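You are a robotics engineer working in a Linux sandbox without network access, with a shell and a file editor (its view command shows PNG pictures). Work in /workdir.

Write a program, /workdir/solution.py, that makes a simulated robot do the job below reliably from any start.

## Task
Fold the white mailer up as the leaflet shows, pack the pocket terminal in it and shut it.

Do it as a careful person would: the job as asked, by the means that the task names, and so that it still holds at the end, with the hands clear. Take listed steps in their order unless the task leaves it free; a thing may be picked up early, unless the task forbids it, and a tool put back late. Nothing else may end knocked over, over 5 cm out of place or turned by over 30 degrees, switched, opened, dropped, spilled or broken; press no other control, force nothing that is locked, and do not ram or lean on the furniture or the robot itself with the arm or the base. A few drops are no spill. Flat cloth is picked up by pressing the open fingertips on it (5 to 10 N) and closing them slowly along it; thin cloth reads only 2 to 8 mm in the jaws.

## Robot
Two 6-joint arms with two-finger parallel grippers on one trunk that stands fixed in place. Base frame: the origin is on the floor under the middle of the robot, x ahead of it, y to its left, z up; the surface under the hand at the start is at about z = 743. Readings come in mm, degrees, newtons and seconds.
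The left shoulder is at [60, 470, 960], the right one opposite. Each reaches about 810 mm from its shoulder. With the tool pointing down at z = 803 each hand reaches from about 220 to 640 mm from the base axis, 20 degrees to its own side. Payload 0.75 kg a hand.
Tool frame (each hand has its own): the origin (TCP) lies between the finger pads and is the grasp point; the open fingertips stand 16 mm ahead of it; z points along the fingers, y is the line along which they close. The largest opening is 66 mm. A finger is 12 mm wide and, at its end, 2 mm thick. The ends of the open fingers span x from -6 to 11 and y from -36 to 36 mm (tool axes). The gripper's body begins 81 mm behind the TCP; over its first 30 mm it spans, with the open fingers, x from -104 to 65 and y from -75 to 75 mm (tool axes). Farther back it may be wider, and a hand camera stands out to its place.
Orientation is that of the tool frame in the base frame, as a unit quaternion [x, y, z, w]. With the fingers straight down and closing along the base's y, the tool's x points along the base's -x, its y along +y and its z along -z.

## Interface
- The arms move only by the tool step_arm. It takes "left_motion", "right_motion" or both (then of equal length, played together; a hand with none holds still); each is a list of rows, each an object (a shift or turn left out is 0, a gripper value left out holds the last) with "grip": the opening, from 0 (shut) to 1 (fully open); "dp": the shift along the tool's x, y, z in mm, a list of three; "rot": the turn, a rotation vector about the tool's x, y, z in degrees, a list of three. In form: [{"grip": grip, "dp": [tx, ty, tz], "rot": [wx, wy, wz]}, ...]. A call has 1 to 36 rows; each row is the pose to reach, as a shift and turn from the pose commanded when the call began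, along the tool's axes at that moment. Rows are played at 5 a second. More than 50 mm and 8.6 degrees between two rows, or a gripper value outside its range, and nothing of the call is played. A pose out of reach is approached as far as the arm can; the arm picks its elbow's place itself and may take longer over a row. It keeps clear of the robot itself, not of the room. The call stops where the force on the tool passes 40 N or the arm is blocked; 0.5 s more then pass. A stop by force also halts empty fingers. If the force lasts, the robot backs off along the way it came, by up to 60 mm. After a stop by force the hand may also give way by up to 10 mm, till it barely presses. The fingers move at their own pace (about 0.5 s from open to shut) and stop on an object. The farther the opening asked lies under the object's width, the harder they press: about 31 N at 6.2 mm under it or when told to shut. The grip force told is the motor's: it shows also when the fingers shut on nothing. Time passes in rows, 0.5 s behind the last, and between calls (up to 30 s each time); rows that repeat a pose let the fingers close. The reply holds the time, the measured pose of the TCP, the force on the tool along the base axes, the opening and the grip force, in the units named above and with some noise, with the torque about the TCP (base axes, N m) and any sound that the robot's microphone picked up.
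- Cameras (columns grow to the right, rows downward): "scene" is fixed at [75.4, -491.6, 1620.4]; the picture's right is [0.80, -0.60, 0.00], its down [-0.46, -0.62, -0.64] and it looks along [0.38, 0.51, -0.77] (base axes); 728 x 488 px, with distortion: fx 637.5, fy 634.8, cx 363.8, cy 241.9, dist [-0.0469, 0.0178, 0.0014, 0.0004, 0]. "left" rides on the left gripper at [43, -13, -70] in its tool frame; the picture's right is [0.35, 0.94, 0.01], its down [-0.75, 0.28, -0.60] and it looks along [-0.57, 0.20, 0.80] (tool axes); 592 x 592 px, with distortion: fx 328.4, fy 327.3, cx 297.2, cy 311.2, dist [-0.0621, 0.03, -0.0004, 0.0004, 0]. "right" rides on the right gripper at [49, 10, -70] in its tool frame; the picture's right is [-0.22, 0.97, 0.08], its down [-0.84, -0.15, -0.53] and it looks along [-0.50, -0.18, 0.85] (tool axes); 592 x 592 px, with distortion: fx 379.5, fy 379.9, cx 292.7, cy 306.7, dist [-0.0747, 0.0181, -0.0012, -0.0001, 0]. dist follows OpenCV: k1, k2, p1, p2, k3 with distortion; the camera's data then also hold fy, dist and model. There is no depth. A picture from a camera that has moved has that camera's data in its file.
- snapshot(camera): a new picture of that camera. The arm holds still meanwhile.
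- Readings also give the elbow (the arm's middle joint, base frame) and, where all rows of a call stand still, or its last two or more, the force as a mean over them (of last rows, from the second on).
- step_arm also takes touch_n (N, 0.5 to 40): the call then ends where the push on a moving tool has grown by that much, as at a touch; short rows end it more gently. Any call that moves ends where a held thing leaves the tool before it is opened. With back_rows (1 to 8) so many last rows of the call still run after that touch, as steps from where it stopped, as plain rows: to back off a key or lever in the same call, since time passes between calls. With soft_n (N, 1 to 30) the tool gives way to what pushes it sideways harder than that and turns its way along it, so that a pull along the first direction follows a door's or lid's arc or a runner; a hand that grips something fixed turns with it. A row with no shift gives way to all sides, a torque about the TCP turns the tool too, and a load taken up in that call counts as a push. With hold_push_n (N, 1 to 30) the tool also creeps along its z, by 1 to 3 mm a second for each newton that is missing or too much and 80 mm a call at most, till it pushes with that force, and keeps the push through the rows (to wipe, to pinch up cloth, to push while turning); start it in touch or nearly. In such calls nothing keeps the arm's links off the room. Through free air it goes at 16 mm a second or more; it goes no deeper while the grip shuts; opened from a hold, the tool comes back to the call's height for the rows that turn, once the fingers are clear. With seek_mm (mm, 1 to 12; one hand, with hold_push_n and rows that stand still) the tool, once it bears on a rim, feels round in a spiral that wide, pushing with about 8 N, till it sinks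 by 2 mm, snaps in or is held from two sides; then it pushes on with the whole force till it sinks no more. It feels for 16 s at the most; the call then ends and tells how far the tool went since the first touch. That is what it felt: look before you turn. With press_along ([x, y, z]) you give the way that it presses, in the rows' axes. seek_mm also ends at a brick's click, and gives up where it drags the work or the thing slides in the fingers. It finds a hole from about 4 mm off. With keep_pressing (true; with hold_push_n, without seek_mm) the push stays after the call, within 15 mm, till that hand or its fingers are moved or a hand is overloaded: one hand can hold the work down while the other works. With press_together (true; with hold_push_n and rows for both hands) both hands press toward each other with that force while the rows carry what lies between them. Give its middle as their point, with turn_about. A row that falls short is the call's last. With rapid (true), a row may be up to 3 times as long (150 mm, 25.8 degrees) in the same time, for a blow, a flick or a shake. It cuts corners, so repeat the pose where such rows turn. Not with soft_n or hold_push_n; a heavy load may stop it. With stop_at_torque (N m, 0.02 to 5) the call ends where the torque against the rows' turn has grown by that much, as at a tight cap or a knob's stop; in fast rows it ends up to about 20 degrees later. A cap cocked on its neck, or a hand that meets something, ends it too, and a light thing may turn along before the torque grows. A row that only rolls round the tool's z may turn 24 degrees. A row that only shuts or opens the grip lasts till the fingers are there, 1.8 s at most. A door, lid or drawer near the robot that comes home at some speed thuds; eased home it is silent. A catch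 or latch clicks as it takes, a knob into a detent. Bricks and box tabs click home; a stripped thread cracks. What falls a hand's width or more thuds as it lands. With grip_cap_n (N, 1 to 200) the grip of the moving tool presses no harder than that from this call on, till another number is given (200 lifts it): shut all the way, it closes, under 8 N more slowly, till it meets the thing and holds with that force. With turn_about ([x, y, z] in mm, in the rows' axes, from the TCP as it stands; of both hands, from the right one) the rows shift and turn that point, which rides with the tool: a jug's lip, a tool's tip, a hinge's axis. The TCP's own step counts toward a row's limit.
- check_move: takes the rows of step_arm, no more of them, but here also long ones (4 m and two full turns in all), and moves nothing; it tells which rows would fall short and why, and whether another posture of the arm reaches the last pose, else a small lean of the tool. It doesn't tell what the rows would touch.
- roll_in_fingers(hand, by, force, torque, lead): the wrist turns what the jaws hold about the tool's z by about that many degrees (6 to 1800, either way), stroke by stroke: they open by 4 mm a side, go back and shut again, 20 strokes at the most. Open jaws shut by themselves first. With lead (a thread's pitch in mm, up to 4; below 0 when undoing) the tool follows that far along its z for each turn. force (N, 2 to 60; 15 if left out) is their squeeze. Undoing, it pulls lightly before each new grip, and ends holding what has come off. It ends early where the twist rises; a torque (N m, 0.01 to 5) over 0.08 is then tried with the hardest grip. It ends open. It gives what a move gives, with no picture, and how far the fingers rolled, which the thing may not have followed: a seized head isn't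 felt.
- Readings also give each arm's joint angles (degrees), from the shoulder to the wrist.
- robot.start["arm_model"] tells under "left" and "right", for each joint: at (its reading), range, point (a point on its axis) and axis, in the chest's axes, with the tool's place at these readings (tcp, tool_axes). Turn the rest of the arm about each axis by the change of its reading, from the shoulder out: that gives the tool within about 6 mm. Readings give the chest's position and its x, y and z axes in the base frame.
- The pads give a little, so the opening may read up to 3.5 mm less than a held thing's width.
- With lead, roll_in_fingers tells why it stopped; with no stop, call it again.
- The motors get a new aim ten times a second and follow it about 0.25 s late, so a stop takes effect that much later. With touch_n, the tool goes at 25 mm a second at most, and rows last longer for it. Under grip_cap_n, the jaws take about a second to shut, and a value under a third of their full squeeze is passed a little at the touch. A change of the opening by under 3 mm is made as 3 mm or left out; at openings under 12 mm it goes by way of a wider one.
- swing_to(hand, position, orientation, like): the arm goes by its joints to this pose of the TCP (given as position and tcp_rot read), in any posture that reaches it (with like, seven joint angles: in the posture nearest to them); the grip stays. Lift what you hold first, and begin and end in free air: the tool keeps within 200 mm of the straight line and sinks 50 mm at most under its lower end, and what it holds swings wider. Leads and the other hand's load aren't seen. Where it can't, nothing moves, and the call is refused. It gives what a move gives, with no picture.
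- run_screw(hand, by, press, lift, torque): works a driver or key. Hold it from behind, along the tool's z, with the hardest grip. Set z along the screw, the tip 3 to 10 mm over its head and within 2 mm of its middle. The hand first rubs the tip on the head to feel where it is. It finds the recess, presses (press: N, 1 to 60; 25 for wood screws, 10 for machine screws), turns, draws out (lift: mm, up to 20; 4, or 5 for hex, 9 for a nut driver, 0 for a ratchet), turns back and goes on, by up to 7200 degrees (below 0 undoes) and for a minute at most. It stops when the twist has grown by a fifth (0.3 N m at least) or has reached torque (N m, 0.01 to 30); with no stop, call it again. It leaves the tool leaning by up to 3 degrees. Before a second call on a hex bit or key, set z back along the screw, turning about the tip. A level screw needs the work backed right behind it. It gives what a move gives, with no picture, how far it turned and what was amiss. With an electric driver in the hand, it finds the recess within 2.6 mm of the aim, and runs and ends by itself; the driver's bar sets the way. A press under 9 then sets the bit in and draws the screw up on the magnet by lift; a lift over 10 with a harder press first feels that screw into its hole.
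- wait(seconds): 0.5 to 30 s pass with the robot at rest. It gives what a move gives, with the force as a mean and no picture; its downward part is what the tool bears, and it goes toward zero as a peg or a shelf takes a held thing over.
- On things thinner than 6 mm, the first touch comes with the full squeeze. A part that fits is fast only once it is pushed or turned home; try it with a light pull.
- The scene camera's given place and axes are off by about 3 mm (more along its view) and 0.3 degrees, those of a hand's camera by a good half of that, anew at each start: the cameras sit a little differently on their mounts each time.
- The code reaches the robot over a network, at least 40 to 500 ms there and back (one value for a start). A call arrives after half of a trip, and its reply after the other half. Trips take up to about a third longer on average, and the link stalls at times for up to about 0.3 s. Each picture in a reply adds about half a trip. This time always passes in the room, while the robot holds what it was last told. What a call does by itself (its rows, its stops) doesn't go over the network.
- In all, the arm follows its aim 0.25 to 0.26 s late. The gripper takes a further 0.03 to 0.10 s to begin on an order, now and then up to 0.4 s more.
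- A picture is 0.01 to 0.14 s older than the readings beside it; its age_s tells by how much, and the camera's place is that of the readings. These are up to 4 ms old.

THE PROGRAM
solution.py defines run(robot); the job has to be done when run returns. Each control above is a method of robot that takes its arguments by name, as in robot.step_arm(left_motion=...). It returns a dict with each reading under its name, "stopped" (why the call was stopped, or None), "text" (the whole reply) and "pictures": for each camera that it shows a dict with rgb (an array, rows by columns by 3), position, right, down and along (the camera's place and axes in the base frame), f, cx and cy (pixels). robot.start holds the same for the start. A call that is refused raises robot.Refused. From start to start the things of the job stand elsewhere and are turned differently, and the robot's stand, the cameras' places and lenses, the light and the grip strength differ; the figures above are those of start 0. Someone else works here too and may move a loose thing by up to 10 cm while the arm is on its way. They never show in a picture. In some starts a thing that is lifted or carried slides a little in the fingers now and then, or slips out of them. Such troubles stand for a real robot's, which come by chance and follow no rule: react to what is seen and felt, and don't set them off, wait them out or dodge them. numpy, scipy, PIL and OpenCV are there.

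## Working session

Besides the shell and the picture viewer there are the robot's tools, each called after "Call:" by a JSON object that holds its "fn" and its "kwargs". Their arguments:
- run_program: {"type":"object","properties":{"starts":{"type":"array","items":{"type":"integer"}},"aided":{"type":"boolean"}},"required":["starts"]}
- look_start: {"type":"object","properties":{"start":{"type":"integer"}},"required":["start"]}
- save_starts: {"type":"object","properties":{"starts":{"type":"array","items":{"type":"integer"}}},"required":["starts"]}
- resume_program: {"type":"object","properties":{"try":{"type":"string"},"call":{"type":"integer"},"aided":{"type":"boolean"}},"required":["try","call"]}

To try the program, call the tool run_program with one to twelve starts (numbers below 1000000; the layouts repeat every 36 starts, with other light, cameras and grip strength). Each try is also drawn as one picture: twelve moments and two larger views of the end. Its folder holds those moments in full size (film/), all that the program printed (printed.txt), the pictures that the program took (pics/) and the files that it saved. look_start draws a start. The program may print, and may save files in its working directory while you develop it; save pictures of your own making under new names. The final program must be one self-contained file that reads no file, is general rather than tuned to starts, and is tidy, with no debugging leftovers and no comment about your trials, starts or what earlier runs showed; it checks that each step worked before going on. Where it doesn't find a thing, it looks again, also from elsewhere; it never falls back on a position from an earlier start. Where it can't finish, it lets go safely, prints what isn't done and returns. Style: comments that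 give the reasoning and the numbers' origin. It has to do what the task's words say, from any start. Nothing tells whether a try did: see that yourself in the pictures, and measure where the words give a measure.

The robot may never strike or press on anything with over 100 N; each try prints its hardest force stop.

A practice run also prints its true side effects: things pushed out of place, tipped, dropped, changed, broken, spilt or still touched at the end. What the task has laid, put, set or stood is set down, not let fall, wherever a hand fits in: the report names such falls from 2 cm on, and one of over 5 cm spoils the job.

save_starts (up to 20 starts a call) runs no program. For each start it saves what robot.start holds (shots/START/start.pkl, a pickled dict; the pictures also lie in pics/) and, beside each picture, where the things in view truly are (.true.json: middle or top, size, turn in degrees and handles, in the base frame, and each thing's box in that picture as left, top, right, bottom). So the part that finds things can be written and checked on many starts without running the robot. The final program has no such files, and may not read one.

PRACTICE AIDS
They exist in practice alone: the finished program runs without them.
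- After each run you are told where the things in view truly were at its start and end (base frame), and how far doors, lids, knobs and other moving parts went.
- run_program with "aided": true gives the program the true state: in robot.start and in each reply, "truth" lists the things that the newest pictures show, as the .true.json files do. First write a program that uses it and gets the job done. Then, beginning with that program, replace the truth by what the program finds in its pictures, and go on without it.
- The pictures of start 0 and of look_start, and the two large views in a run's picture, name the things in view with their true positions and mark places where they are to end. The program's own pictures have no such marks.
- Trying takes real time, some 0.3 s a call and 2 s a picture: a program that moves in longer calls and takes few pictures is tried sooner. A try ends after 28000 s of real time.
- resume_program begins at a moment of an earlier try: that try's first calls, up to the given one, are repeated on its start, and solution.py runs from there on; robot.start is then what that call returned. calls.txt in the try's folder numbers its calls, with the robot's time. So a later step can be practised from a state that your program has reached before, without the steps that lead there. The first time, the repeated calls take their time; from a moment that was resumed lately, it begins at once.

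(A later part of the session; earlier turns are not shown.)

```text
truly, parts that move: white mailer right lid wing turns from 90 (shut) to 0 (open) degrees: 0 at the start, 0 to 120.8 on the way, 88 at the end; white mailer left back ear turns from 90 (shut) to 0 (open) degrees: 0 at the start, -12.5 to 163.5 on the way, 89.5 at the end; white mailer left outer wall turns from 90 (shut) to 0 (open) degrees: 0 at the start, -0.1 to 90.5 on the way, 89.5 at the end; white mailer left wall top turns from 90 (shut) to 0 (open) degrees: 0 at the start, -0.4 to 102.5 on the way, 88.2 at the end; white mailer back wall turns from 90 (shut) to 0 (open) degrees: -0 at the start, -0 to 145.6 on the way, 91.4 at the end; white mailer right back ear turns from 90 (shut) to 0 (open) degrees: 0 at the start, -10.7 to 167.1 on the way, 89.5 at the end; white mailer left inner wall turns from 90 (shut) to 0 (open) degrees: 0 at the start, 0 to 106 on the way, 91.9 at the end; white mailer left front ear turns from 90 (shut) to 0 (open) degrees: -0 at the start, -55.4 to 172 on the way, 89.5 at the end
bringing the blank between the hands: the right arm has no posture for the push
bringing the blank between the hands: the left arm has no posture for the push
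Done: the terminal is in the folded mailer, and its lid is shut.

start 338: the program ran to its end; ended at 900 s after 413 calls; force stops 0; side effects: none; picture: runs/095_start338/film.png
truly, at the start (base frame, mm): white mailer middle [349.0, 243.0, 741.0], turned -97.0 degrees; pocket terminal middle [374.0, -191.0, 753.0], turned -163.0 degrees; white mailer inside top [353.0, 243.0, 742.0], turned -97.0 degrees; white mailer right inner wall middle [326.0, 67.0, 741.0], turned to 0.0 degrees (shut 90.0, open 0.0); white mailer right wall top middle [330.0, 94.0, 741.0], turned to 0.0 degrees (shut 90.0, open 0.0); white mailer right outer wall middle [334.0, 122.0, 741.0], turned to 0.0 degrees (shut 90.0, open 0.0); white mailer right front ear middle [254.0, 137.0, 741.0], turned to -0.0 degrees (shut 90.0, open 0.0); white mailer right back ear middle [414.0, 116.0, 741.0], turned to 0.0 degrees (shut 90.0, open 0.0); white mailer right lid wing middle [499.0, 116.0, 741.0], turned to 0.0 degrees (shut 90.0, open 0.0); white mailer front wall middle [268.0, 254.0, 741.0], turned to 0.0 degrees (shut 90.0, open 0.0); white mailer left back ear middle [444.0, 350.0, 741.0], turned to 0.0 degrees (shut 90.0, open 0.0); white mailer left outer wall middle [365.0, 364.0, 741.0], turned to 0.0 degrees (shut 90.0, open 0.0); white mailer left wall top middle [369.0, 392.0, 741.0], turned to 0.0 degrees (shut 90.0, open 0.0); white mailer back wall middle [431.0, 233.0, 741.0], turned to -0.0 degrees (shut 90.0, open 0.0); white mailer left inner wall middle [372.0, 420.0, 741.0], turned to 0.0 degrees (shut 90.0, open 0.0); white mailer left lid wing middle [527.0, 328.0, 741.0], turned to 0.0 degrees (shut 90.0, open 0.0)
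truly, at the end (base frame, mm): white mailer left wall top middle [365.0, 153.0, 793.0], turned to 88.7 degrees (shut 90.0, open 0.0); white mailer right wall top middle [376.0, -34.0, 793.0], turned to 88.4 degrees (shut 90.0, open 0.0); white mailer left lid wing middle [364.0, 148.0, 771.0], turned to 87.9 degrees (shut 90.0, open 0.0); white mailer right lid wing middle [374.0, -29.0, 771.0], turned to 87.9 degrees (shut 90.0, open 0.0); white mailer left outer wall middle [365.0, 155.0, 767.0], turned to 89.5 degrees (shut 90.0, open 0.0); white mailer right outer wall middle [377.0, -36.0, 767.0], turned to 89.5 degrees (shut 90.0, open 0.0); white mailer left inner wall middle [365.0, 151.0, 767.0], turned to 91.4 degrees (shut 90.0, open 0.0); white mailer right inner wall middle [376.0, -32.0, 767.0], turned to 91.8 degrees (shut 90.0, open 0.0); white mailer lid middle [371.0, 60.0, 791.0], turned to 90.7 degrees (shut 90.0, open 0.0); white mailer back wall middle [426.0, 63.0, 767.0], turned to 91.5 degrees (shut 90.0, open 0.0); white mailer front wall middle [314.0, 56.0, 766.0], turned to 89.0 degrees (shut 90.0, open 0.0); white mailer tuck flap middle [316.0, 56.0, 765.0], turned to 88.8 degrees (shut 90.0, open 0.0); stripe reader middle [316.0, -399.0, 744.0], turned -48.0 degrees; round speaker middle [387.0, -412.0, 744.0], turned -118.0 degrees; flat battery middle [456.0, -414.0, 744.0], turned -108.0 degrees; mailer leaflet middle [733.0, 81.0, 872.0], turned -92.0 degrees
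truly, parts that move: white mailer right inner wall turns from 90 (shut) to 0 (open) degrees: 0 at the start, 0 to 109 on the way, 91.8 at the end; white mailer right wall top turns from 90 (shut) to 0 (open) degrees: 0 at the start, -0.5 to 101.2 on the way, 88.4 at the end; white mailer right outer wall turns from 90 (shut) to 0 (open) degrees: 0 at the start, 0 to 90.5 on the way, 89.5 at the end; white mailer right front ear turns from 90 (shut) to 0 (open) degrees: -0 at the start, -43.7 to 172 on the way, 89.5 at the end; white mailer right back ear turns from 90 (shut) to 0 (open) degrees: 0 at the start, -11.4 to 165.1 on the way, 89.5 at the end; white mailer right lid wing turns from 90 (shut) to 0 (open) degrees: 0 at the start, 0 to 118.7 on the way, 87.9 at the end; white mailer front wall turns from 90 (shut) to 0 (open) degrees: 0 at the start, 0 to 153.8 on the way, 89 at the end; white mailer left back ear turns from 90 (shut) to 0 (open) degrees: 0 at the start, -13.2 to 162.2 on the way, 89.5 at the end
Done: the terminal is in the folded mailer, and its lid is shut.

start 339: the program ran to its end; ended at 1023 s after 418 calls; force stops 0; side effects: none; picture: runs/095_start339/film.png
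truly, at the start (base frame, mm): white mailer middle [394.0, 155.0, 739.0], turned -139.0 degrees; pocket terminal middle [522.0, -189.0, 752.0], turned 35.0 degrees; white mailer inside top [397.0, 152.0, 740.0], turned -139.0 degrees; white mailer left front ear middle [431.0, 293.0, 739.0], turned to -0.0 degrees (shut 90.0, open 0.0); white mailer front wall middle [341.0, 216.0, 739.0], turned to 0.0 degrees (shut 90.0, open 0.0); white mailer right lid wing middle [421.0, -40.0, 739.0], turned to 0.0 degrees (shut 90.0, open 0.0); white mailer right back ear middle [357.0, 17.0, 739.0], turned to 0.0 degrees (shut 90.0, open 0.0); white mailer left outer wall middle [486.0, 234.0, 739.0], turned to 0.0 degrees (shut 90.0, open 0.0); white mailer left wall top middle [508.0, 253.0, 739.0], turned to 0.0 degrees (shut 90.0, open 0.0); white mailer left inner wall middle [529.0, 271.0, 739.0], turned to 0.0 degrees (shut 90.0, open 0.0); white mailer right inner wall middle [259.0, 38.0, 739.0], turned to 0.0 degrees (shut 90.0, open 0.0); white mailer right wall top middle [280.0, 56.0, 739.0], turned to 0.0 degrees (shut 90.0, open 0.0); white mailer right outer wall middle [302.0, 75.0, 739.0], turned to 0.0 degrees (shut 90.0, open 0.0); white mailer left back ear middle [536.0, 171.0, 739.0], turned to 0.0 degrees (shut 90.0, open 0.0); white mailer back wall middle [448.0, 92.0, 739.0], turned to -0.0 degrees (shut 90.0, open 0.0); white mailer lid middle [500.0, 31.0, 739.0], turned to -0.0 degrees (shut 90.0, open 0.0)
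truly, at the end (base frame, mm): white mailer right wall top middle [360.0, -34.0, 791.0], turned to 89.0 degrees (shut 90.0, open 0.0); white mailer left wall top middle [352.0, 153.0, 791.0], turned to 88.5 degrees (shut 90.0, open 0.0); white mailer right lid wing middle [358.0, -29.0, 770.0], turned to 88.0 degrees (shut 90.0, open 0.0); white mailer left lid wing middle [350.0, 148.0, 770.0], turned to 87.9 degrees (shut 90.0, open 0.0); white mailer right outer wall middle [360.0, -36.0, 765.0], turned to 89.5 degrees (shut 90.0, open 0.0); white mailer left outer wall middle [352.0, 155.0, 765.0], turned to 89.5 degrees (shut 90.0, open 0.0); white mailer right inner wall middle [360.0, -32.0, 766.0], turned to 91.2 degrees (shut 90.0, open 0.0); white mailer left inner wall middle [352.0, 151.0, 766.0], turned to 91.6 degrees (shut 90.0, open 0.0); white mailer lid middle [356.0, 59.0, 789.0], turned to 90.7 degrees (shut 90.0, open 0.0); white mailer back wall middle [411.0, 62.0, 765.0], turned to 91.5 degrees (shut 90.0, open 0.0); white mailer front wall middle [299.0, 57.0, 765.0], turned to 89.0 degrees (shut 90.0, open 0.0); white mailer tuck flap middle [301.0, 57.0, 764.0], turned to 88.8 degrees (shut 90.0, open 0.0); stripe reader middle [396.0, -404.0, 743.0], turned -95.0 degrees; round speaker middle [453.0, -431.0, 743.0], turned -100.0 degrees; mailer leaflet middle [761.0, 178.0, 871.0], turned -91.0 degrees; flat battery middle [583.0, -419.0, 744.0], turned -117.0 degrees
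truly, parts that move: white mailer left front ear turns from 90 (shut) to 0 (open) degrees: -0 at the start, -52.6 to 169.5 on the way, 89.5 at the end; white mailer front wall turns from 90 (shut) to 0 (open) degrees: 0 at the start, 0 to 155.8 on the way, 89 at the end; white mailer right lid wing turns from 90 (shut) to 0 (open) degrees: 0 at the start, 0 to 123.1 on the way, 88 at the end; white mailer right back ear turns from 90 (shut) to 0 (open) degrees: 0 at the start, -12.1 to 168.2 on the way, 89.5 at the end; white mailer left outer wall turns from 90 (shut) to 0 (open) degrees: 0 at the start, 0 to 90.5 on the way, 89.5 at the end; white mailer left wall top turns from 90 (shut) to 0 (open) degrees: 0 at the start, -0.5 to 100.9 on the way, 88.5 at the end; white mailer left inner wall turns from 90 (shut) to 0 (open) degrees: 0 at the start, 0 to 104.6 on the way, 91.6 at the end; white mailer right inner wall turns from 90 (shut) to 0 (open) degrees: 0 at the start, 0 to 107.7 on the way, 91.2 at the end
bringing the blank between the hands: the left arm has no posture for the push
Done: the terminal is in the folded mailer, and its lid is shut.

start 340: the program ran to its end; ended at 892 s after 423 calls; force stops 0; side effects: none; picture: runs/095_start340/film.png
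truly, at the start (base frame, mm): white mailer middle [340.0, 171.0, 742.0], turned -92.0 degrees; pocket terminal middle [446.0, -170.0, 755.0], turned -47.0 degrees; white mailer inside top [344.0, 170.0, 743.0], turned -92.0 degrees; white mailer left back ear middle [424.0, 286.0, 742.0], turned to 0.0 degrees (shut 90.0, open 0.0); white mailer left lid wing middle [508.0, 272.0, 742.0], turned to 0.0 degrees (shut 90.0, open 0.0); white mailer left outer wall middle [344.0, 292.0, 742.0], turned to 0.0 degrees (shut 90.0, open 0.0); white mailer left wall top middle [345.0, 321.0, 742.0], turned to 0.0 degrees (shut 90.0, open 0.0); white mailer left inner wall middle [346.0, 349.0, 742.0], turned to 0.0 degrees (shut 90.0, open 0.0); white mailer back wall middle [422.0, 168.0, 742.0], turned to -0.0 degrees (shut 90.0, open 0.0); white mailer lid middle [502.0, 165.0, 742.0], turned to -0.0 degrees (shut 90.0, open 0.0); white mailer right inner wall middle [334.0, -7.0, 742.0], turned to 0.0 degrees (shut 90.0, open 0.0); white mailer left front ear middle [263.0, 291.0, 742.0], turned to -0.0 degrees (shut 90.0, open 0.0); mailer leaflet middle [703.0, 321.0, 874.0], turned -84.0 degrees; white mailer tuck flap middle [580.0, 162.0, 742.0], turned to -0.0 degrees (shut 90.0, open 0.0); white mailer right wall top middle [335.0, 20.0, 742.0], turned to 0.0 degrees (shut 90.0, open 0.0); white mailer right outer wall middle [336.0, 49.0, 742.0], turned to 0.0 degrees (shut 90.0, open 0.0)
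truly, at the end (base frame, mm): white mailer left wall top middle [357.0, 147.0, 794.0], turned to 88.7 degrees (shut 90.0, open 0.0); white mailer right wall top middle [355.0, -40.0, 794.0], turned to 89.9 degrees (shut 90.0, open 0.0); white mailer left lid wing middle [356.0, 142.0, 773.0], turned to 87.8 degrees (shut 90.0, open 0.0); white mailer left outer wall middle [357.0, 149.0, 768.0], turned to 89.5 degrees (shut 90.0, open 0.0); white mailer right lid wing middle [354.0, -35.0, 773.0], turned to 87.8 degrees (shut 90.0, open 0.0); white mailer right outer wall middle [355.0, -43.0, 768.0], turned to 89.5 degrees (shut 90.0, open 0.0); white mailer left inner wall middle [357.0, 145.0, 769.0], turned to 91.4 degrees (shut 90.0, open 0.0); white mailer right inner wall middle [355.0, -38.0, 769.0], turned to 90.3 degrees (shut 90.0, open 0.0); white mailer lid middle [356.0, 53.0, 792.0], turned to 90.7 degrees (shut 90.0, open 0.0); white mailer back wall middle [412.0, 53.0, 768.0], turned to 91.5 degrees (shut 90.0, open 0.0); white mailer front wall middle [300.0, 54.0, 768.0], turned to 89.0 degrees (shut 90.0, open 0.0); white mailer tuck flap middle [302.0, 54.0, 767.0], turned to 88.8 degrees (shut 90.0, open 0.0); stripe reader middle [317.0, -391.0, 746.0], turned -94.0 degrees; round speaker middle [421.0, -401.0, 745.0], turned -92.0 degrees; mailer leaflet middle [703.0, 321.0, 874.0], turned -84.0 degrees; flat battery middle [571.0, -392.0, 746.0], turned -137.0 degrees
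truly, parts that move: white mailer left back ear turns from 90 (shut) to 0 (open) degrees: 0 at the start, -14.9 to 164.6 on the way, 89.5 at the end; white mailer left lid wing turns from 90 (shut) to 0 (open) degrees: 0 at the start, -1.3 to 122.3 on the way, 87.8 at the end; white mailer left outer wall turns from 90 (shut) to 0 (open) degrees: 0 at the start, -0.1 to 90.5 on the way, 89.5 at the end; white mailer left wall top turns from 90 (shut) to 0 (open) degrees: 0 at the start, -0.4 to 103 on the way, 88.7 at the end; white mailer left inner wall turns from 90 (shut) to 0 (open) degrees: 0 at the start, 0 to 106.1 on the way, 91.4 at the end; white mailer back wall turns from 90 (shut) to 0 (open) degrees: -0 at the start, -0 to 146.6 on the way, 91.5 at the end; white mailer lid turns from 90 (shut) to 0 (open) degrees: -0 at the start, -25.5 to 90.7 on the way, 90.7 at the end; white mailer right inner wall turns from 90 (shut) to 0 (open) degrees: 0 at the start, 0 to 108.6 on the way, 90.3 at the end
packing the terminal: the terminal is not where it was
Done: the terminal is in the folded mailer, and its lid is shut.

start 341: the program ran to its end; ended at 955 s after 409 calls; force stops 0; side effects: none; picture: runs/095_start341/film.png
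truly, at the start (base frame, mm): white mailer middle [344.0, 25.0, 745.0], turned -104.0 degrees; pocket terminal middle [520.0, -249.0, 758.0], turned 157.0 degrees; white mailer inside top [348.0, 24.0, 746.0], turned -104.0 degrees; white mailer left outer wall middle [373.0, 143.0, 745.0], turned to 0.0 degrees (shut 90.0, open 0.0); white mailer left front ear middle [294.0, 159.0, 745.0], turned to -0.0 degrees (shut 90.0, open 0.0); white mailer left wall top middle [380.0, 171.0, 745.0], turned to 0.0 degrees (shut 90.0, open 0.0); white mailer front wall middle [265.0, 44.0, 745.0], turned to 0.0 degrees (shut 90.0, open 0.0); white mailer left inner wall middle [387.0, 198.0, 745.0], turned to 0.0 degrees (shut 90.0, open 0.0); white mailer left back ear middle [450.0, 120.0, 745.0], turned to 0.0 degrees (shut 90.0, open 0.0); white mailer back wall middle [424.0, 5.0, 745.0], turned to -0.0 degrees (shut 90.0, open 0.0); white mailer left lid wing middle [530.0, 89.0, 745.0], turned to 0.0 degrees (shut 90.0, open 0.0); white mailer right outer wall middle [315.0, -94.0, 745.0], turned to 0.0 degrees (shut 90.0, open 0.0); white mailer right front ear middle [238.0, -70.0, 745.0], turned to -0.0 degrees (shut 90.0, open 0.0); white mailer lid middle [502.0, -14.0, 745.0], turned to -0.0 degrees (shut 90.0, open 0.0); white mailer right inner wall middle [301.0, -148.0, 745.0], turned to 0.0 degrees (shut 90.0, open 0.0); white mailer right wall top middle [308.0, -121.0, 745.0], turned to 0.0 degrees (shut 90.0, open 0.0)
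truly, at the end (base frame, mm): white mailer right wall top middle [380.0, -37.0, 797.0], turned to 88.3 degrees (shut 90.0, open 0.0); white mailer left wall top middle [362.0, 150.0, 798.0], turned to 87.7 degrees (shut 90.0, open 0.0); white mailer right lid wing middle [378.0, -31.0, 776.0], turned to 88.8 degrees (shut 90.0, open 0.0); white mailer right outer wall middle [381.0, -39.0, 772.0], turned to 89.5 degrees (shut 90.0, open 0.0); white mailer left lid wing middle [361.0, 144.0, 776.0], turned to 87.9 degrees (shut 90.0, open 0.0); white mailer right inner wall middle [380.0, -34.0, 772.0], turned to 90.9 degrees (shut 90.0, open 0.0); white mailer left outer wall middle [362.0, 152.0, 772.0], turned to 89.5 degrees (shut 90.0, open 0.0); white mailer left inner wall middle [363.0, 147.0, 772.0], turned to 92.4 degrees (shut 90.0, open 0.0); white mailer lid middle [371.0, 56.0, 795.0], turned to 90.8 degrees (shut 90.0, open 0.0); white mailer back wall middle [426.0, 62.0, 771.0], turned to 91.4 degrees (shut 90.0, open 0.0); white mailer front wall middle [315.0, 51.0, 771.0], turned to 89.1 degrees (shut 90.0, open 0.0); white mailer tuck flap middle [317.0, 51.0, 770.0], turned to 88.7 degrees (shut 90.0, open 0.0); mailer leaflet middle [773.0, 17.0, 877.0], turned -99.0 degrees; round speaker middle [388.0, -479.0, 749.0], turned -59.0 degrees
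truly, parts that move: white mailer left outer wall turns from 90 (shut) to 0 (open) degrees: 0 at the start, -1.4 to 90.5 on the way, 89.5 at the end; white mailer left front ear turns from 90 (shut) to 0 (open) degrees: -0 at the start, -33.4 to 168.8 on the way, 89.5 at the end; white mailer left wall top turns from 90 (shut) to 0 (open) degrees: 0 at the start, -0.3 to 95.5 on the way, 87.7 at the end; white mailer front wall turns from 90 (shut) to 0 (open) degrees: 0 at the start, 0 to 151.5 on the way, 89.1 at the end; white mailer left inner wall turns from 90 (shut) to 0 (open) degrees: 0 at the start, 0 to 103.1 on the way, 92.4 at the end; white mailer left back ear turns from 90 (shut) to 0 (open) degrees: 0 at the start, -14 to 163 on the way, 89.5 at the end; white mailer back wall turns from 90 (shut) to 0 (open) degrees: -0 at the start, -0 to 146.3 on the way, 91.4 at the end; white mailer left lid wing turns from 90 (shut) to 0 (open) degrees: 0 at the start, -1.3 to 120.3 on the way, 87.9 at the end
bringing the blank between the hands: the right arm has no posture for the push
Done: the terminal is in the folded mailer, and its lid is shut.

start 342: the program ran to its end; ended at 822 s after 387 calls; force stops 0; side effects: none; picture: runs/095_start342/film.png
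truly, at the start (base frame, mm): white mailer middle [276.0, 90.0, 733.0], turned -95.0 degrees; pocket terminal middle [385.0, -209.0, 745.0], turned 168.0 degrees; white mailer inside top [280.0, 90.0, 734.0], turned -95.0 degrees; white mailer left back ear middle [366.0, 201.0, 733.0], turned to 0.0 degrees (shut 90.0, open 0.0); white mailer left lid wing middle [449.0, 183.0, 733.0], turned to 0.0 degrees (shut 90.0, open 0.0); white mailer back wall middle [358.0, 84.0, 733.0], turned to -0.0 degrees (shut 90.0, open 0.0); white mailer lid middle [439.0, 77.0, 733.0], turned to -0.0 degrees (shut 90.0, open 0.0); white mailer left outer wall middle [286.0, 212.0, 733.0], turned to 0.0 degrees (shut 90.0, open 0.0); white mailer left wall top middle [288.0, 240.0, 733.0], turned to 0.0 degrees (shut 90.0, open 0.0); white mailer left inner wall middle [291.0, 268.0, 733.0], turned to 0.0 degrees (shut 90.0, open 0.0); white mailer tuck flap middle [516.0, 71.0, 733.0], turned to -0.0 degrees (shut 90.0, open 0.0); white mailer left front ear middle [206.0, 214.0, 733.0], turned to -0.0 degrees (shut 90.0, open 0.0); white mailer right inner wall middle [262.0, -87.0, 733.0], turned to 0.0 degrees (shut 90.0, open 0.0); white mailer right back ear middle [347.0, -34.0, 733.0], turned to 0.0 degrees (shut 90.0, open 0.0); white mailer right wall top middle [264.0, -59.0, 733.0], turned to 0.0 degrees (shut 90.0, open 0.0); white mailer right outer wall middle [266.0, -31.0, 733.0], turned to 0.0 degrees (shut 90.0, open 0.0)
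truly, at the end (base frame, mm): white mailer right wall top middle [376.0, -31.0, 785.0], turned to 88.4 degrees (shut 90.0, open 0.0); white mailer left wall top middle [358.0, 156.0, 785.0], turned to 88.7 degrees (shut 90.0, open 0.0); white mailer right lid wing middle [374.0, -25.0, 763.0], turned to 88.0 degrees (shut 90.0, open 0.0); white mailer right outer wall middle [377.0, -33.0, 759.0], turned to 89.5 degrees (shut 90.0, open 0.0); white mailer right inner wall middle [376.0, -28.0, 760.0], turned to 91.7 degrees (shut 90.0, open 0.0); white mailer left lid wing middle [357.0, 150.0, 763.0], turned to 87.8 degrees (shut 90.0, open 0.0); white mailer left outer wall middle [358.0, 158.0, 759.0], turned to 89.5 degrees (shut 90.0, open 0.0); white mailer left inner wall middle [358.0, 153.0, 759.0], turned to 91.5 degrees (shut 90.0, open 0.0); white mailer lid middle [367.0, 63.0, 783.0], turned to 91.0 degrees (shut 90.0, open 0.0); white mailer back wall middle [422.0, 68.0, 759.0], turned to 91.2 degrees (shut 90.0, open 0.0); white mailer front wall middle [311.0, 57.0, 759.0], turned to 89.3 degrees (shut 90.0, open 0.0); white mailer tuck flap middle [313.0, 57.0, 758.0], turned to 88.5 degrees (shut 90.0, open 0.0); mailer leaflet middle [683.0, 41.0, 865.0], turned -96.0 degrees
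truly, parts that move: white mailer left back ear turns from 90 (shut) to 0 (open) degrees: 0 at the start, -12.9 to 162.4 on the way, 89.5 at the end; white mailer left lid wing turns from 90 (shut) to 0 (open) degrees: 0 at the start, -2.3 to 121.8 on the way, 87.8 at the end; white mailer back wall turns from 90 (shut) to 0 (open) degrees: -0 at the start, -0 to 145.7 on the way, 91.2 at the end; white mailer lid turns from 90 (shut) to 0 (open) degrees: -0 at the start, -23.6 to 91 on the way, 91 at the end; white mailer left outer wall turns from 90 (shut) to 0 (open) degrees: 0 at the start, 0 to 90.5 on the way, 89.5 at the end; white mailer left wall top turns from 90 (shut) to 0 (open) degrees: 0 at the start, -0.3 to 102.3 on the way, 88.7 at the end; white mailer left inner wall turns from 90 (shut) to 0 (open) degrees: 0 at the start, 0 to 107.5 on the way, 91.5 at the end; white mailer tuck flap turns from 90 (shut) to 0 (open) degrees: -0 at the start, -0 to 115 on the way, 88.5 at the end
bringing the blank between the hands: the left arm has no posture for the push
Done: the terminal is in the folded mailer, and its lid is shut.

start 343: the program ran to its end; ended at 211 s after 133 calls; force stops 0; side effects: none; picture: runs/095_start343/film.png
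truly, at the start (base frame, mm): white mailer middle [296.0, 256.0, 731.0], turned -91.0 degrees; pocket terminal middle [368.0, -71.0, 744.0], turned 140.0 degrees; white mailer inside top [300.0, 256.0, 732.0], turned -91.0 degrees; white mailer right inner wall middle [293.0, 78.0, 731.0], turned to 0.0 degrees (shut 90.0, open 0.0); white mailer right wall top middle [293.0, 106.0, 731.0], turned to 0.0 degrees (shut 90.0, open 0.0); white mailer right outer wall middle [294.0, 134.0, 731.0], turned to 0.0 degrees (shut 90.0, open 0.0); white mailer right front ear middle [214.0, 140.0, 731.0], turned to -0.0 degrees (shut 90.0, open 0.0); white mailer right back ear middle [374.0, 137.0, 731.0], turned to 0.0 degrees (shut 90.0, open 0.0); white mailer left inner wall middle [300.0, 434.0, 731.0], turned to 0.0 degrees (shut 90.0, open 0.0); white mailer left wall top middle [300.0, 407.0, 731.0], turned to 0.0 degrees (shut 90.0, open 0.0); white mailer left outer wall middle [299.0, 378.0, 731.0], turned to 0.0 degrees (shut 90.0, open 0.0); white mailer left back ear middle [379.0, 373.0, 731.0], turned to 0.0 degrees (shut 90.0, open 0.0); white mailer right lid wing middle [459.0, 146.0, 731.0], turned to 0.0 degrees (shut 90.0, open 0.0); white mailer left front ear middle [218.0, 376.0, 731.0], turned to -0.0 degrees (shut 90.0, open 0.0); white mailer front wall middle [215.0, 258.0, 731.0], turned to 0.0 degrees (shut 90.0, open 0.0); white mailer left lid wing middle [464.0, 360.0, 731.0], turned to 0.0 degrees (shut 90.0, open 0.0)
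truly, at the end (base frame, mm): white mailer middle [296.0, 256.0, 731.0], turned -91.0 degrees; pocket terminal middle [368.0, -71.0, 744.0], turned 140.0 degrees; white mailer inside top [300.0, 256.0, 732.0], turned -91.0 degrees; tested board middle [440.0, -481.0, 752.0], turned -90.0 degrees; board rest middle [440.0, -481.0, 738.0], turned -90.0 degrees; round speaker middle [330.0, -359.0, 735.0], turned -139.0 degrees; flat battery middle [454.0, -380.0, 736.0], turned -127.0 degrees; lower shell middle [380.0, -626.0, 744.0], turned -80.0 degrees; white mailer left lid wing middle [464.0, 360.0, 731.0], turned to 0.0 degrees (shut 90.0, open 0.0); white mailer left back ear middle [379.0, 373.0, 731.0], turned to 0.0 degrees (shut 90.0, open 0.0); mailer leaflet middle [697.0, 255.0, 863.0], turned -88.0 degrees; white mailer lid middle [459.0, 253.0, 731.0], turned to -0.0 degrees (shut 90.0, open 0.0); white mailer back wall middle [379.0, 255.0, 731.0], turned to -0.0 degrees (shut 90.0, open 0.0); white mailer tuck flap middle [537.0, 251.0, 731.0], turned to -0.0 degrees (shut 90.0, open 0.0); carton of seal labels middle [731.0, -287.0, 841.0], turned -61.0 degrees; white mailer left outer wall middle [299.0, 378.0, 731.0], turned to 0.0 degrees (shut 90.0, open 0.0)
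truly, parts that move: white mailer right inner wall turns from 90 (shut) to 0 (open) degrees: 0 at the start, 0 to 0 on the way, 0 at the end; white mailer right wall top turns from 90 (shut) to 0 (open) degrees: 0 at the start, 0 to 0 on the way, 0 at the end; white mailer right outer wall turns from 90 (shut) to 0 (open) degrees: 0 at the start, 0 to 0 on the way, 0 at the end; white mailer right front ear turns from 90 (shut) to 0 (open) degrees: -0 at the start, -0 to -0 on the way, -0 at the end; white mailer right back ear turns from 90 (shut) to 0 (open) degrees: 0 at the start, 0 to 0 on the way, 0 at the end; white mailer left inner wall turns from 90 (shut) to 0 (open) degrees: 0 at the start, 0 to 0 on the way, 0 at the end; white mailer left wall top turns from 90 (shut) to 0 (open) degrees: 0 at the start, 0 to 0 on the way, 0 at the end; white mailer left outer wall turns from 90 (shut) to 0 (open) degrees: 0 at the start, 0 to 0 on the way, 0 at the end
finding the mailer and the terminal: swing_to was refused: it found no way there; nothing moved
finding the mailer and the terminal: swing_to was refused: it found no way there; nothing moved
finding the mailer and the terminal: swing_to was refused: it found no way there; nothing moved
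finding the mailer and the terminal: swing_to was refused: it found no way there; nothing moved
finding the mailer and the terminal: swing_to was refused: it found no way there; nothing moved
finding the mailer and the terminal: swing_to was refused: it found no way there; nothing moved
Not done: finding the mailer and the terminal, and all that comes after it.

start 344: the program ran to its end; ended at 794 s after 373 calls; force stops 0; side effects: none; picture: runs/095_start344/film.png
truly, at the start (base frame, mm): white mailer middle [340.0, 124.0, 750.0], turned -87.0 degrees; pocket terminal middle [526.0, -317.0, 762.0], turned -94.0 degrees; white mailer inside top [344.0, 124.0, 751.0], turned -87.0 degrees; white mailer right inner wall middle [349.0, -54.0, 750.0], turned to 0.0 degrees (shut 90.0, open 0.0); white mailer right wall top middle [348.0, -27.0, 750.0], turned to 0.0 degrees (shut 90.0, open 0.0); white mailer front wall middle [258.0, 119.0, 750.0], turned to 0.0 degrees (shut 90.0, open 0.0); white mailer right outer wall middle [346.0, 2.0, 750.0], turned to 0.0 degrees (shut 90.0, open 0.0); white mailer back wall middle [422.0, 128.0, 750.0], turned to -0.0 degrees (shut 90.0, open 0.0); white mailer right front ear middle [266.0, 2.0, 750.0], turned to -0.0 degrees (shut 90.0, open 0.0); white mailer left outer wall middle [334.0, 245.0, 750.0], turned to 0.0 degrees (shut 90.0, open 0.0); white mailer left front ear middle [254.0, 237.0, 750.0], turned to -0.0 degrees (shut 90.0, open 0.0); white mailer left wall top middle [332.0, 274.0, 750.0], turned to 0.0 degrees (shut 90.0, open 0.0); white mailer left back ear middle [414.0, 245.0, 750.0], turned to 0.0 degrees (shut 90.0, open 0.0); white mailer right back ear middle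 [426.0, 10.0, 750.0], turned to 0.0 degrees (shut 90.0, open 0.0); white mailer left inner wall middle [331.0, 301.0, 750.0], turned to 0.0 degrees (shut 90.0, open 0.0); white mailer lid middle [503.0, 132.0, 750.0], turned to -0.0 degrees (shut 90.0, open 0.0)
truly, at the end (base frame, mm): white mailer right wall top middle [362.0, -37.0, 802.0], turned to 90.6 degrees (shut 90.0, open 0.0); white mailer left wall top middle [349.0, 150.0, 802.0], turned to 88.8 degrees (shut 90.0, open 0.0); white mailer right lid wing middle [360.0, -31.0, 780.0], turned to 88.8 degrees (shut 90.0, open 0.0); white mailer left lid wing middle [348.0, 144.0, 780.0], turned to 87.8 degrees (shut 90.0, open 0.0); white mailer right outer wall middle [362.0, -39.0, 776.0], turned to 89.5 degrees (shut 90.0, open 0.0); white mailer left outer wall middle [349.0, 152.0, 776.0], turned to 89.5 degrees (shut 90.0, open 0.0); white mailer right inner wall middle [362.0, -34.0, 776.0], turned to 88.6 degrees (shut 90.0, open 0.0); white mailer left inner wall middle [349.0, 147.0, 776.0], turned to 91.4 degrees (shut 90.0, open 0.0); white mailer lid middle [355.0, 56.0, 799.0], turned to 90.7 degrees (shut 90.0, open 0.0); white mailer back wall middle [411.0, 60.0, 776.0], turned to 91.5 degrees (shut 90.0, open 0.0); white mailer front wall middle [299.0, 53.0, 775.0], turned to 89.0 degrees (shut 90.0, open 0.0); white mailer tuck flap middle [301.0, 53.0, 774.0], turned to 88.8 degrees (shut 90.0, open 0.0); mailer leaflet middle [728.0, 182.0, 881.0], turned -85.0 degrees; stripe reader middle [412.0, -488.0, 753.0], turned -123.0 degrees; flat battery middle [540.0, -462.0, 754.0], turned -83.0 degrees
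truly, parts that move: white mailer right inner wall turns from 90 (shut) to 0 (open) degrees: 0 at the start, 0 to 105.8 on the way, 88.6 at the end; white mailer right wall top turns from 90 (shut) to 0 (open) degrees: 0 at the start, -0.6 to 101 on the way, 90.6 at the end; white mailer front wall turns from 90 (shut) to 0 (open) degrees: 0 at the start, 0 to 155.4 on the way, 89 at the end; white mailer right outer wall turns from 90 (shut) to 0 (open) degrees: 0 at the start, 0 to 90.5 on the way, 89.5 at the end; white mailer back wall turns from 90 (shut) to 0 (open) degrees: -0 at the start, -0 to 145.9 on the way, 91.5 at the end; white mailer right front ear turns from 90 (shut) to 0 (open) degrees: -0 at the start, -50.5 to 172 on the way, 89.5 at the end; white mailer left outer wall turns from 90 (shut) to 0 (open) degrees: 0 at the start, 0 to 90.5 on the way, 89.5 at the end; white mailer left front ear turns from 90 (shut) to 0 (open) degrees: -0 at the start, -50.5 to 167 on the way, 89.5 at the end
Done: the terminal is in the folded mailer, and its lid is shut.

start 345: the program ran to its end; ended at 1025 s after 408 calls; force stops 0; side effects: none; picture: runs/095_start345/film.png
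truly, at the start (base frame, mm): white mailer middle [329.0, 51.0, 740.0], turned -108.0 degrees; pocket terminal middle [445.0, -104.0, 755.0], turned -81.0 degrees; white mailer inside top [333.0, 50.0, 741.0], turned -108.0 degrees; white mailer right back ear middle [370.0, -86.0, 740.0], turned to -0.0 degrees (shut 90.0, open 0.0); white mailer right lid wing middle [454.0, -101.0, 740.0], turned to -0.0 degrees (shut 90.0, open 0.0); white mailer right inner wall middle [275.0, -119.0, 740.0], turned to -0.0 degrees (shut 90.0, open 0.0); white mailer right wall top middle [284.0, -93.0, 740.0], turned to -0.0 degrees (shut 90.0, open 0.0); white mailer right outer wall middle [292.0, -66.0, 740.0], turned to 0.0 degrees (shut 90.0, open 0.0); white mailer left front ear middle [288.0, 187.0, 740.0], turned to -0.0 degrees (shut 90.0, open 0.0); white mailer left outer wall middle [366.0, 167.0, 740.0], turned to -0.0 degrees (shut 90.0, open 0.0); white mailer left wall top middle [375.0, 194.0, 740.0], turned to -0.0 degrees (shut 90.0, open 0.0); white mailer left inner wall middle [383.0, 221.0, 740.0], turned to -0.0 degrees (shut 90.0, open 0.0); white mailer front wall middle [251.0, 75.0, 740.0], turned to -0.0 degrees (shut 90.0, open 0.0); white mailer back wall middle [407.0, 26.0, 740.0], turned to -0.0 degrees (shut 90.0, open 0.0); white mailer right front ear middle [217.0, -37.0, 740.0], turned to 0.0 degrees (shut 90.0, open 0.0); white mailer lid middle [485.0, 2.0, 740.0], turned to 0.0 degrees (shut 90.0, open 0.0)
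truly, at the end (base frame, mm): white mailer right wall top middle [368.0, -39.0, 792.0], turned to 88.2 degrees (shut 90.0, open 0.0); white mailer left wall top middle [344.0, 147.0, 792.0], turned to 88.8 degrees (shut 90.0, open 0.0); white mailer right lid wing middle [366.0, -33.0, 771.0], turned to 88.0 degrees (shut 90.0, open 0.0); white mailer right outer wall middle [369.0, -41.0, 766.0], turned to 89.5 degrees (shut 90.0, open 0.0); white mailer right inner wall middle [368.0, -36.0, 767.0], turned to 91.8 degrees (shut 90.0, open 0.0); white mailer left lid wing middle [344.0, 141.0, 771.0], turned to 87.9 degrees (shut 90.0, open 0.0); white mailer left outer wall middle [344.0, 149.0, 766.0], turned to 89.5 degrees (shut 90.0, open 0.0); white mailer left inner wall middle [345.0, 145.0, 767.0], turned to 91.3 degrees (shut 90.0, open 0.0); white mailer lid middle [356.0, 54.0, 790.0], turned to 91.0 degrees (shut 90.0, open 0.0); white mailer back wall middle [411.0, 61.0, 766.0], turned to 91.2 degrees (shut 90.0, open 0.0); white mailer front wall middle [300.0, 47.0, 766.0], turned to 89.3 degrees (shut 90.0, open 0.0); white mailer tuck flap middle [302.0, 47.0, 765.0], turned to 88.5 degrees (shut 90.0, open 0.0); round speaker middle [442.0, -466.0, 743.0], turned -64.0 degrees; mailer leaflet middle [765.0, 54.0, 872.0], turned -86.0 degrees
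truly, parts that move: white mailer right back ear turns from 90 (shut) to 0 (open) degrees: -0 at the start, -11.6 to 167.4 on the way, 89.5 at the end; white mailer right lid wing turns from 90 (shut) to 0 (open) degrees: -0 at the start, -0 to 121.7 on the way, 88 at the end; white mailer right inner wall turns from 90 (shut) to 0 (open) degrees: -0 at the start, -0 to 105.6 on the way, 91.8 at the end; white mailer right wall top turns from 90 (shut) to 0 (open) degrees: -0 at the start, -0.5 to 101.2 on the way, 88.2 at the end; white mailer right outer wall turns from 90 (shut) to 0 (open) degrees: 0 at the start, 0 to 90.5 on the way, 89.5 at the end; white mailer left front ear turns from 90 (shut) to 0 (open) degrees: -0 at the start, -51.8 to 171.9 on the way, 89.5 at the end; white mailer left outer wall turns from 90 (shut) to 0 (open) degrees: -0 at the start, -0 to 90.5 on the way, 89.5 at the end; white mailer left wall top turns from 90 (shut) to 0 (open) degrees: -0 at the start, -0.4 to 101.8 on the way, 88.8 at the end
Done: the terminal is in the folded mailer, and its lid is shut.

start 346: the program ran to its end; ended at 874 s after 435 calls; force stops 0; side effects: none; picture: runs/095_start346/film.png
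truly, at the start (base frame, mm): white mailer middle [392.0, 195.0, 734.0], turned -63.0 degrees; pocket terminal middle [523.0, -139.0, 746.0], turned 106.0 degrees; white mailer inside top [396.0, 197.0, 735.0], turned -63.0 degrees; white mailer left outer wall middle [336.0, 303.0, 734.0], turned to 0.0 degrees (shut 90.0, open 0.0); white mailer front wall middle [320.0, 157.0, 734.0], turned to 0.0 degrees (shut 90.0, open 0.0); white mailer left front ear middle [267.0, 263.0, 734.0], turned to -0.0 degrees (shut 90.0, open 0.0); white mailer left wall top middle [323.0, 329.0, 734.0], turned to 0.0 degrees (shut 90.0, open 0.0); white mailer right front ear middle [375.0, 53.0, 734.0], turned to -0.0 degrees (shut 90.0, open 0.0); white mailer back wall middle [465.0, 233.0, 734.0], turned to -0.0 degrees (shut 90.0, open 0.0); white mailer left back ear middle [410.0, 337.0, 734.0], turned to 0.0 degrees (shut 90.0, open 0.0); white mailer left inner wall middle [311.0, 353.0, 734.0], turned to 0.0 degrees (shut 90.0, open 0.0); white mailer right outer wall middle [448.0, 87.0, 734.0], turned to 0.0 degrees (shut 90.0, open 0.0); white mailer lid middle [537.0, 270.0, 734.0], turned to -0.0 degrees (shut 90.0, open 0.0); white mailer right wall top middle [461.0, 61.0, 734.0], turned to 0.0 degrees (shut 90.0, open 0.0); white mailer left lid wing middle [490.0, 366.0, 734.0], turned to 0.0 degrees (shut 90.0, open 0.0); white mailer right inner wall middle [474.0, 37.0, 734.0], turned to 0.0 degrees (shut 90.0, open 0.0)
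truly, at the end (base frame, mm): white mailer right wall top middle [356.0, -34.0, 786.0], turned to 88.4 degrees (shut 90.0, open 0.0); white mailer left wall top middle [352.0, 154.0, 786.0], turned to 89.2 degrees (shut 90.0, open 0.0); white mailer right lid wing middle [354.0, -28.0, 764.0], turned to 87.9 degrees (shut 90.0, open 0.0); white mailer right outer wall middle [356.0, -36.0, 760.0], turned to 89.5 degrees (shut 90.0, open 0.0); white mailer right inner wall middle [356.0, -31.0, 760.0], turned to 91.6 degrees (shut 90.0, open 0.0); white mailer left lid wing middle [351.0, 148.0, 764.0], turned to 87.8 degrees (shut 90.0, open 0.0); white mailer left outer wall middle [352.0, 156.0, 760.0], turned to 89.5 degrees (shut 90.0, open 0.0); white mailer left inner wall middle [352.0, 151.0, 760.0], turned to 90.9 degrees (shut 90.0, open 0.0); white mailer lid middle [354.0, 60.0, 784.0], turned to 90.7 degrees (shut 90.0, open 0.0); white mailer back wall middle [410.0, 61.0, 760.0], turned to 91.5 degrees (shut 90.0, open 0.0); white mailer front wall middle [298.0, 59.0, 759.0], turned to 89.0 degrees (shut 90.0, open 0.0); white mailer tuck flap middle [300.0, 59.0, 758.0], turned to 88.8 degrees (shut 90.0, open 0.0); round speaker middle [482.0, -382.0, 737.0], turned -78.0 degrees; stripe reader middle [372.0, -411.0, 737.0], turned -102.0 degrees; flat battery middle [601.0, -374.0, 737.0], turned -62.0 degrees; mailer leaflet middle [793.0, 156.0, 865.0], turned -85.0 degrees
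truly, parts that move: white mailer left outer wall turns from 90 (shut) to 0 (open) degrees: 0 at the start, 0 to 90.5 on the way, 89.5 at the end; white mailer front wall turns from 90 (shut) to 0 (open) degrees: 0 at the start, 0 to 153.9 on the way, 89 at the end; white mailer left front ear turns from 90 (shut) to 0 (open) degrees: -0 at the start, -44 to 170 on the way, 89.5 at the end; white mailer left wall top turns from 90 (shut) to 0 (open) degrees: 0 at the start, -0.3 to 101.8 on the way, 89.2 at the end; white mailer right front ear turns from 90 (shut) to 0 (open) degrees: -0 at the start, -44.1 to 172 on the way, 89.5 at the end; white mailer back wall turns from 90 (shut) to 0 (open) degrees: -0 at the start, -0 to 145.5 on the way, 91.5 at the end; white mailer left back ear turns from 90 (shut) to 0 (open) degrees: 0 at the start, -12 to 160.6 on the way, 89.5 at the end; white mailer left inner wall turns from 90 (shut) to 0 (open) degrees: 0 at the start, 0 to 111.3 on the way, 90.9 at the end
putting the terminal aside: something is in the way of the right hand
putting the terminal aside: the terminal is not where it was
Done: the terminal is in the folded mailer, and its lid is shut.
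```

```bash
cd /workdir; head -45 runs/095_start343/calls.txt | cut -c1-260; ls runs/095_start343/ runs/095_start343/pics | head -40
```

```text
1 1.2 s swing_to
2 3.9 s swing_to
3 4.3 s snapshot
4 6.7 s swing_to
5 7.1 s snapshot
6 9.2 s swing_to
7 9.6 s snapshot
8 12.0 s swing_to
9 12.4 s snapshot
10 14.5 s swing_to
11 14.9 s snapshot
12 20.4 s swing_to
13 22.9 s swing_to
14 23.3 s snapshot
15 25.9 s swing_to
16 26.2 s snapshot
17 30.0 s swing_to
18 30.4 s snapshot
19 33.2 s swing_to
20 35.8 s swing_to
21 36.9 s swing_to
22 38.4 s swing_to
23 38.8 s snapshot
24 41.3 s swing_to
25 41.7 s snapshot
26 43.8 s swing_to
27 44.2 s snapshot
28 46.9 s swing_to
29 47.4 s snapshot
30 49.6 s swing_to
31 49.9 s snapshot
32 55.1 s swing_to
33 57.6 s swing_to
34 58.0 s snapshot
35 60.5 s swing_to
36 60.9 s snapshot
37 64.7 s swing_to
38 65.1 s snapshot
39 67.9 s swing_to
40 70.5 s swing_to
41 71.5 s swing_to
42 73.0 s swing_to
43 73.4 s snapshot
44 75.9 s swing_to
45 76.3 s snapshot
runs/095_start343/:
calls.txt
film
film.png
pics
printed.txt
solution.py

runs/095_start343/pics:
000_left.json
000_left.png
000_right.json
000_right.png
000_scene.json
000_scene.png
003_scene.json
003_scene.png
005_right.json
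005_right.png
007_right.json
007_right.png
010_left.json
010_left.png
012_left.json
012_left.png
017_right.json
017_right.png
020_right.json
020_right.png
022_right.json
022_right.png
031_scene.json
031_scene.png
033_right.json
033_right.png
035_right.json
035_right.png
038_left.json
038_left.png
041_left.json
```

```bash
cd /workdir && sed -n 134,295p src/a_base.py
```

```text
def moved(aim, x=0., y=0., z=0., **changes):
    """The same aim without force, shifted along the base axes."""
    return aim._replace(**{'pose': shift(x, y, z) @ aim.pose, 'force': np.zeros(3), 'rows': 1,
                           **changes})


class Arm:
    """One arm's kinematics, the errors of its readings, and the give of its joints."""

    # Link lengths, as they follow from arm_model.
    ELBOW, FOREARM, HAND = vec(59.55, 0, 300), 300., 199.75
    LOWEST, HIGHEST = vec(-175, -104, 14, -175, -105, -175), vec(175, 70, 178, 175, 126, 175)
    PARKED = vec(0, -12, 108)  # waist, shoulder and elbow that hold the hand high at its own side
    # A joint comes to rest short of its order by DEADBAND degrees, sags by SAG degrees for each
    # N m of the arm's own weight, and gives SOFTNESS degrees for each N m from outside.
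    DEADBAND = vec(.3, .68, .5, .2, .2, .35)
    SAG = vec(0, .14, .14, .1, .1, 0)
    SOFTNESS = vec(.55, .19, .25, .8, .5, 1.3)
    # Likely sizes of what the readings miss: the six joints' zeros, their bending for each N m,
    # and the turn and shift of the camera on its mount.
    ERROR_SIZE = vec(1, 1, 1, 3, 3, 3, .001, .1, .1, .3, .3, .001, .2, .2, .2, 1.5, 1.5, 1.5)

    def __init__(self, side, start):
        self.name = 'left' if side == LEFT else 'right'
        self.shoulder = SHOULDERS[SIDES.index(side)]
        self.signs = vec(side, 1, 1, side, 1, side)  # the left arm's readings are mirrored
        self.error = np.zeros(18)
        self.read(start)
        self.forget_orders()

    def read(self, reply):
        """The joint angles are taken from the tool's pose, which is read more finely."""
        def reading(key):
            return np.array(reply[f'{self.name}_{key}'], float)
        tool = pose(Rotation.from_quat(reading('tcp_rot')).as_matrix(), reading('position'))
        self.q = self.solve(tool, np.delete(reading('joint angles'), 2) * self.signs)
        self.force = reading('contact_force')
        self.width, self.squeeze = float(reading('width')), float(reading('grasp_force'))

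    def forget_orders(self, opening=OPEN):
        """At the start and after a stop, the robot takes the measured pose as the ordered one."""
        self.order, self.planned = self.tool(self.q), self.q
        self.sense = np.zeros(6)  # which way each joint last moved
        self.aim = Aim(self.tip(), opening, np.zeros(3), 1)

    def chain(self, q):
        """The TCP's pose, and a point and the direction of each joint's axis."""
        waist = rot(z=q[0])
        fore = waist @ rot(y=q[1] + q[2])
        rolled = fore @ rot(z=q[3])
        hand = rolled @ rot(y=q[4]) @ rot(z=q[5])
        elbow = self.shoulder + waist @ rot(y=q[1]) @ self.ELBOW
        wrist = elbow + fore[:, 2] * self.FOREARM
        return (pose(hand, wrist + hand[:, 2] * self.HAND),
                np.array([self.shoulder, self.shoulder, elbow, wrist, wrist, wrist]),
                np.array([waist[:, 2], waist[:, 1], waist[:, 1], fore[:, 2], rolled[:, 1],
                          hand[:, 2]]))

    def tool(self, q):
        return self.chain(q)[0]

    def solve(self, tool, near=None):
        """The joint angles for a TCP pose; of the wrist's two postures, the one nearer `near`."""
        x, y, z = tool[:3, 3] - tool[:3, 2] * self.HAND - self.shoulder
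        span, upper = np.linalg.norm([x, y, z]), np.linalg.norm(self.ELBOW)
        crank = atan2(self.ELBOW[0], self.ELBOW[2])
        waist = atan2(y, x)
        lift = (atan2(np.hypot(x, y), z) - crank
                - acos((upper ** 2 + span ** 2 - self.FOREARM ** 2) / (2 * upper * span)))
        elbow = 180 + crank - acos((upper ** 2 + self.FOREARM ** 2 - span ** 2)
                                   / (2 * upper * self.FOREARM))
        m = (rot(z=waist) @ rot(y=lift + elbow)).T @ tool[:3, :3]
        q = vec(waist, lift, elbow, atan2(m[1, 2], m[0, 2]), acos(m[2, 2]),
                atan2(m[2, 1], -m[2, 0]))
        if near is None:
            return q
        return near + min(wrap(q - near), wrap(self.flipped(q) - near), key=np.linalg.norm)

    @staticmethod
    def flipped(q):
        return wrap(q * [1, 1, 1, 1, -1, 1] + [0, 0, 0, 180, 0, 180])

    def weight(self, q):
        """The torques (N m) of the upper arm, the forearm and the hand, about 0.8 kg each."""
        tool, points, axes = self.chain(q)
        torque = np.zeros(6)
        for joints, mass, middle in ((2, .8, points[1] * .3 + points[2] * .7),
                                     (3, .75, points[2] * .4 + points[3] * .6),
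                                     (6, .8, apply(tool, (0, 0, -130)))):
            arm = middle - points[:joints]
            torque[:joints] -= (axes[:joints, 0] * arm[:, 1] - axes[:joints, 1] * arm[:, 0]) * mass
        return torque * 9.81e-3

    def true_tool(self, q, error=None):
        error = self.error if error is None else error
        return self.tool(q + error[:6] + error[6:12] * self.weight(q))

    def tip(self):
        return self.true_tool(self.q) @ TIP

    def joints(self, tip, near=None):
        """What the joints have to read for the fingertips to be truly at this pose."""
        q = self.solve(tip @ inverse(TIP), near)
        return q - self.error[:6] - self.error[6:12] * self.weight(q)

    def allows(self, q, margin=1.):
        """Whether the joints are within their ranges and the hand is clear of the platform."""
        x, _, z = self.hull(q).T
        return bool(np.all(q > self.LOWEST + margin) and np.all(q < self.HIGHEST - margin)
                    and np.maximum(x - PLATFORM_FRONT, z - PLATFORM_TOP).min() > 2 * margin)

    def hull(self, q):
        return apply(self.tool(q + self.error[:6]), HULL)

    def levers(self, q):
        """For each joint, the torque (N m) that a newton at the fingertips makes, by base axis."""
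        tool, points, axes = self.chain(q)
        return np.cross(axes, (tool @ TIP)[:3, 3] - points) / 1000

    def digging(self, q, way):
        """The ratio of down to sideways force of fingertips that stick when pushed this way."""
        levers = self.levers(q)
        stuck = np.linalg.solve(levers.T @ np.diag(self.SOFTNESS) @ levers, way)
        return -stuck[2] / np.linalg.norm(stuck[:2])

    def order_for(self, aim, q):
        """The pose to order so that the soft joints end at q and exert the aim's force."""
        self.sense = np.clip(self.sense + (q - self.planned) / .12, -1, 1)
        self.planned = q
        return self.tool(q + self.DEADBAND * self.sense - self.SAG * self.weight(q)
                         + self.SOFTNESS * (self.levers(q) @ aim.force))

    def route(self, last, q, aims):
        """Straight pieces from one aim through others, in rows of at most 40 mm and 8 degrees."""
        rows = []
        for aim in aims:
            step = difference(last.pose, aim.pose)
            count = int(np.ceil(max(aim.rows, np.linalg.norm(step[:3]) / 8,
                                    np.linalg.norm(step[3:]) / 40)))
            for share in np.arange(1, count + 1) / count:
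                row = Aim(last.pose @ nudge(step * share), aim.opening,
                          last.force + (aim.force - last.force) * share, 1)
                q = self.joints(row.pose, q)
                rows.append((row, q))
            last = aim
        return rows

    def posture(self, aims, margin=3.):
        """The joint angles at the first aim from which all the others are in reach, or None."""
        upright = self.joints(aims[0].pose)
        for q in (upright, self.joints(aims[0].pose, self.flipped(upright))):
            if all(self.allows(row, margin) for _, row in self.route(aims[0], q, aims)):
                return q
        return None

    def at_ease(self, aims, bend):
        """Whether the aims are well in reach with the wrist so bent; a straight one may spin."""
        q = self.posture(aims, margin=6)
        return q is not None and all(abs(row[4]) > bend for _, row in self.route(aims[0], q, aims))
```

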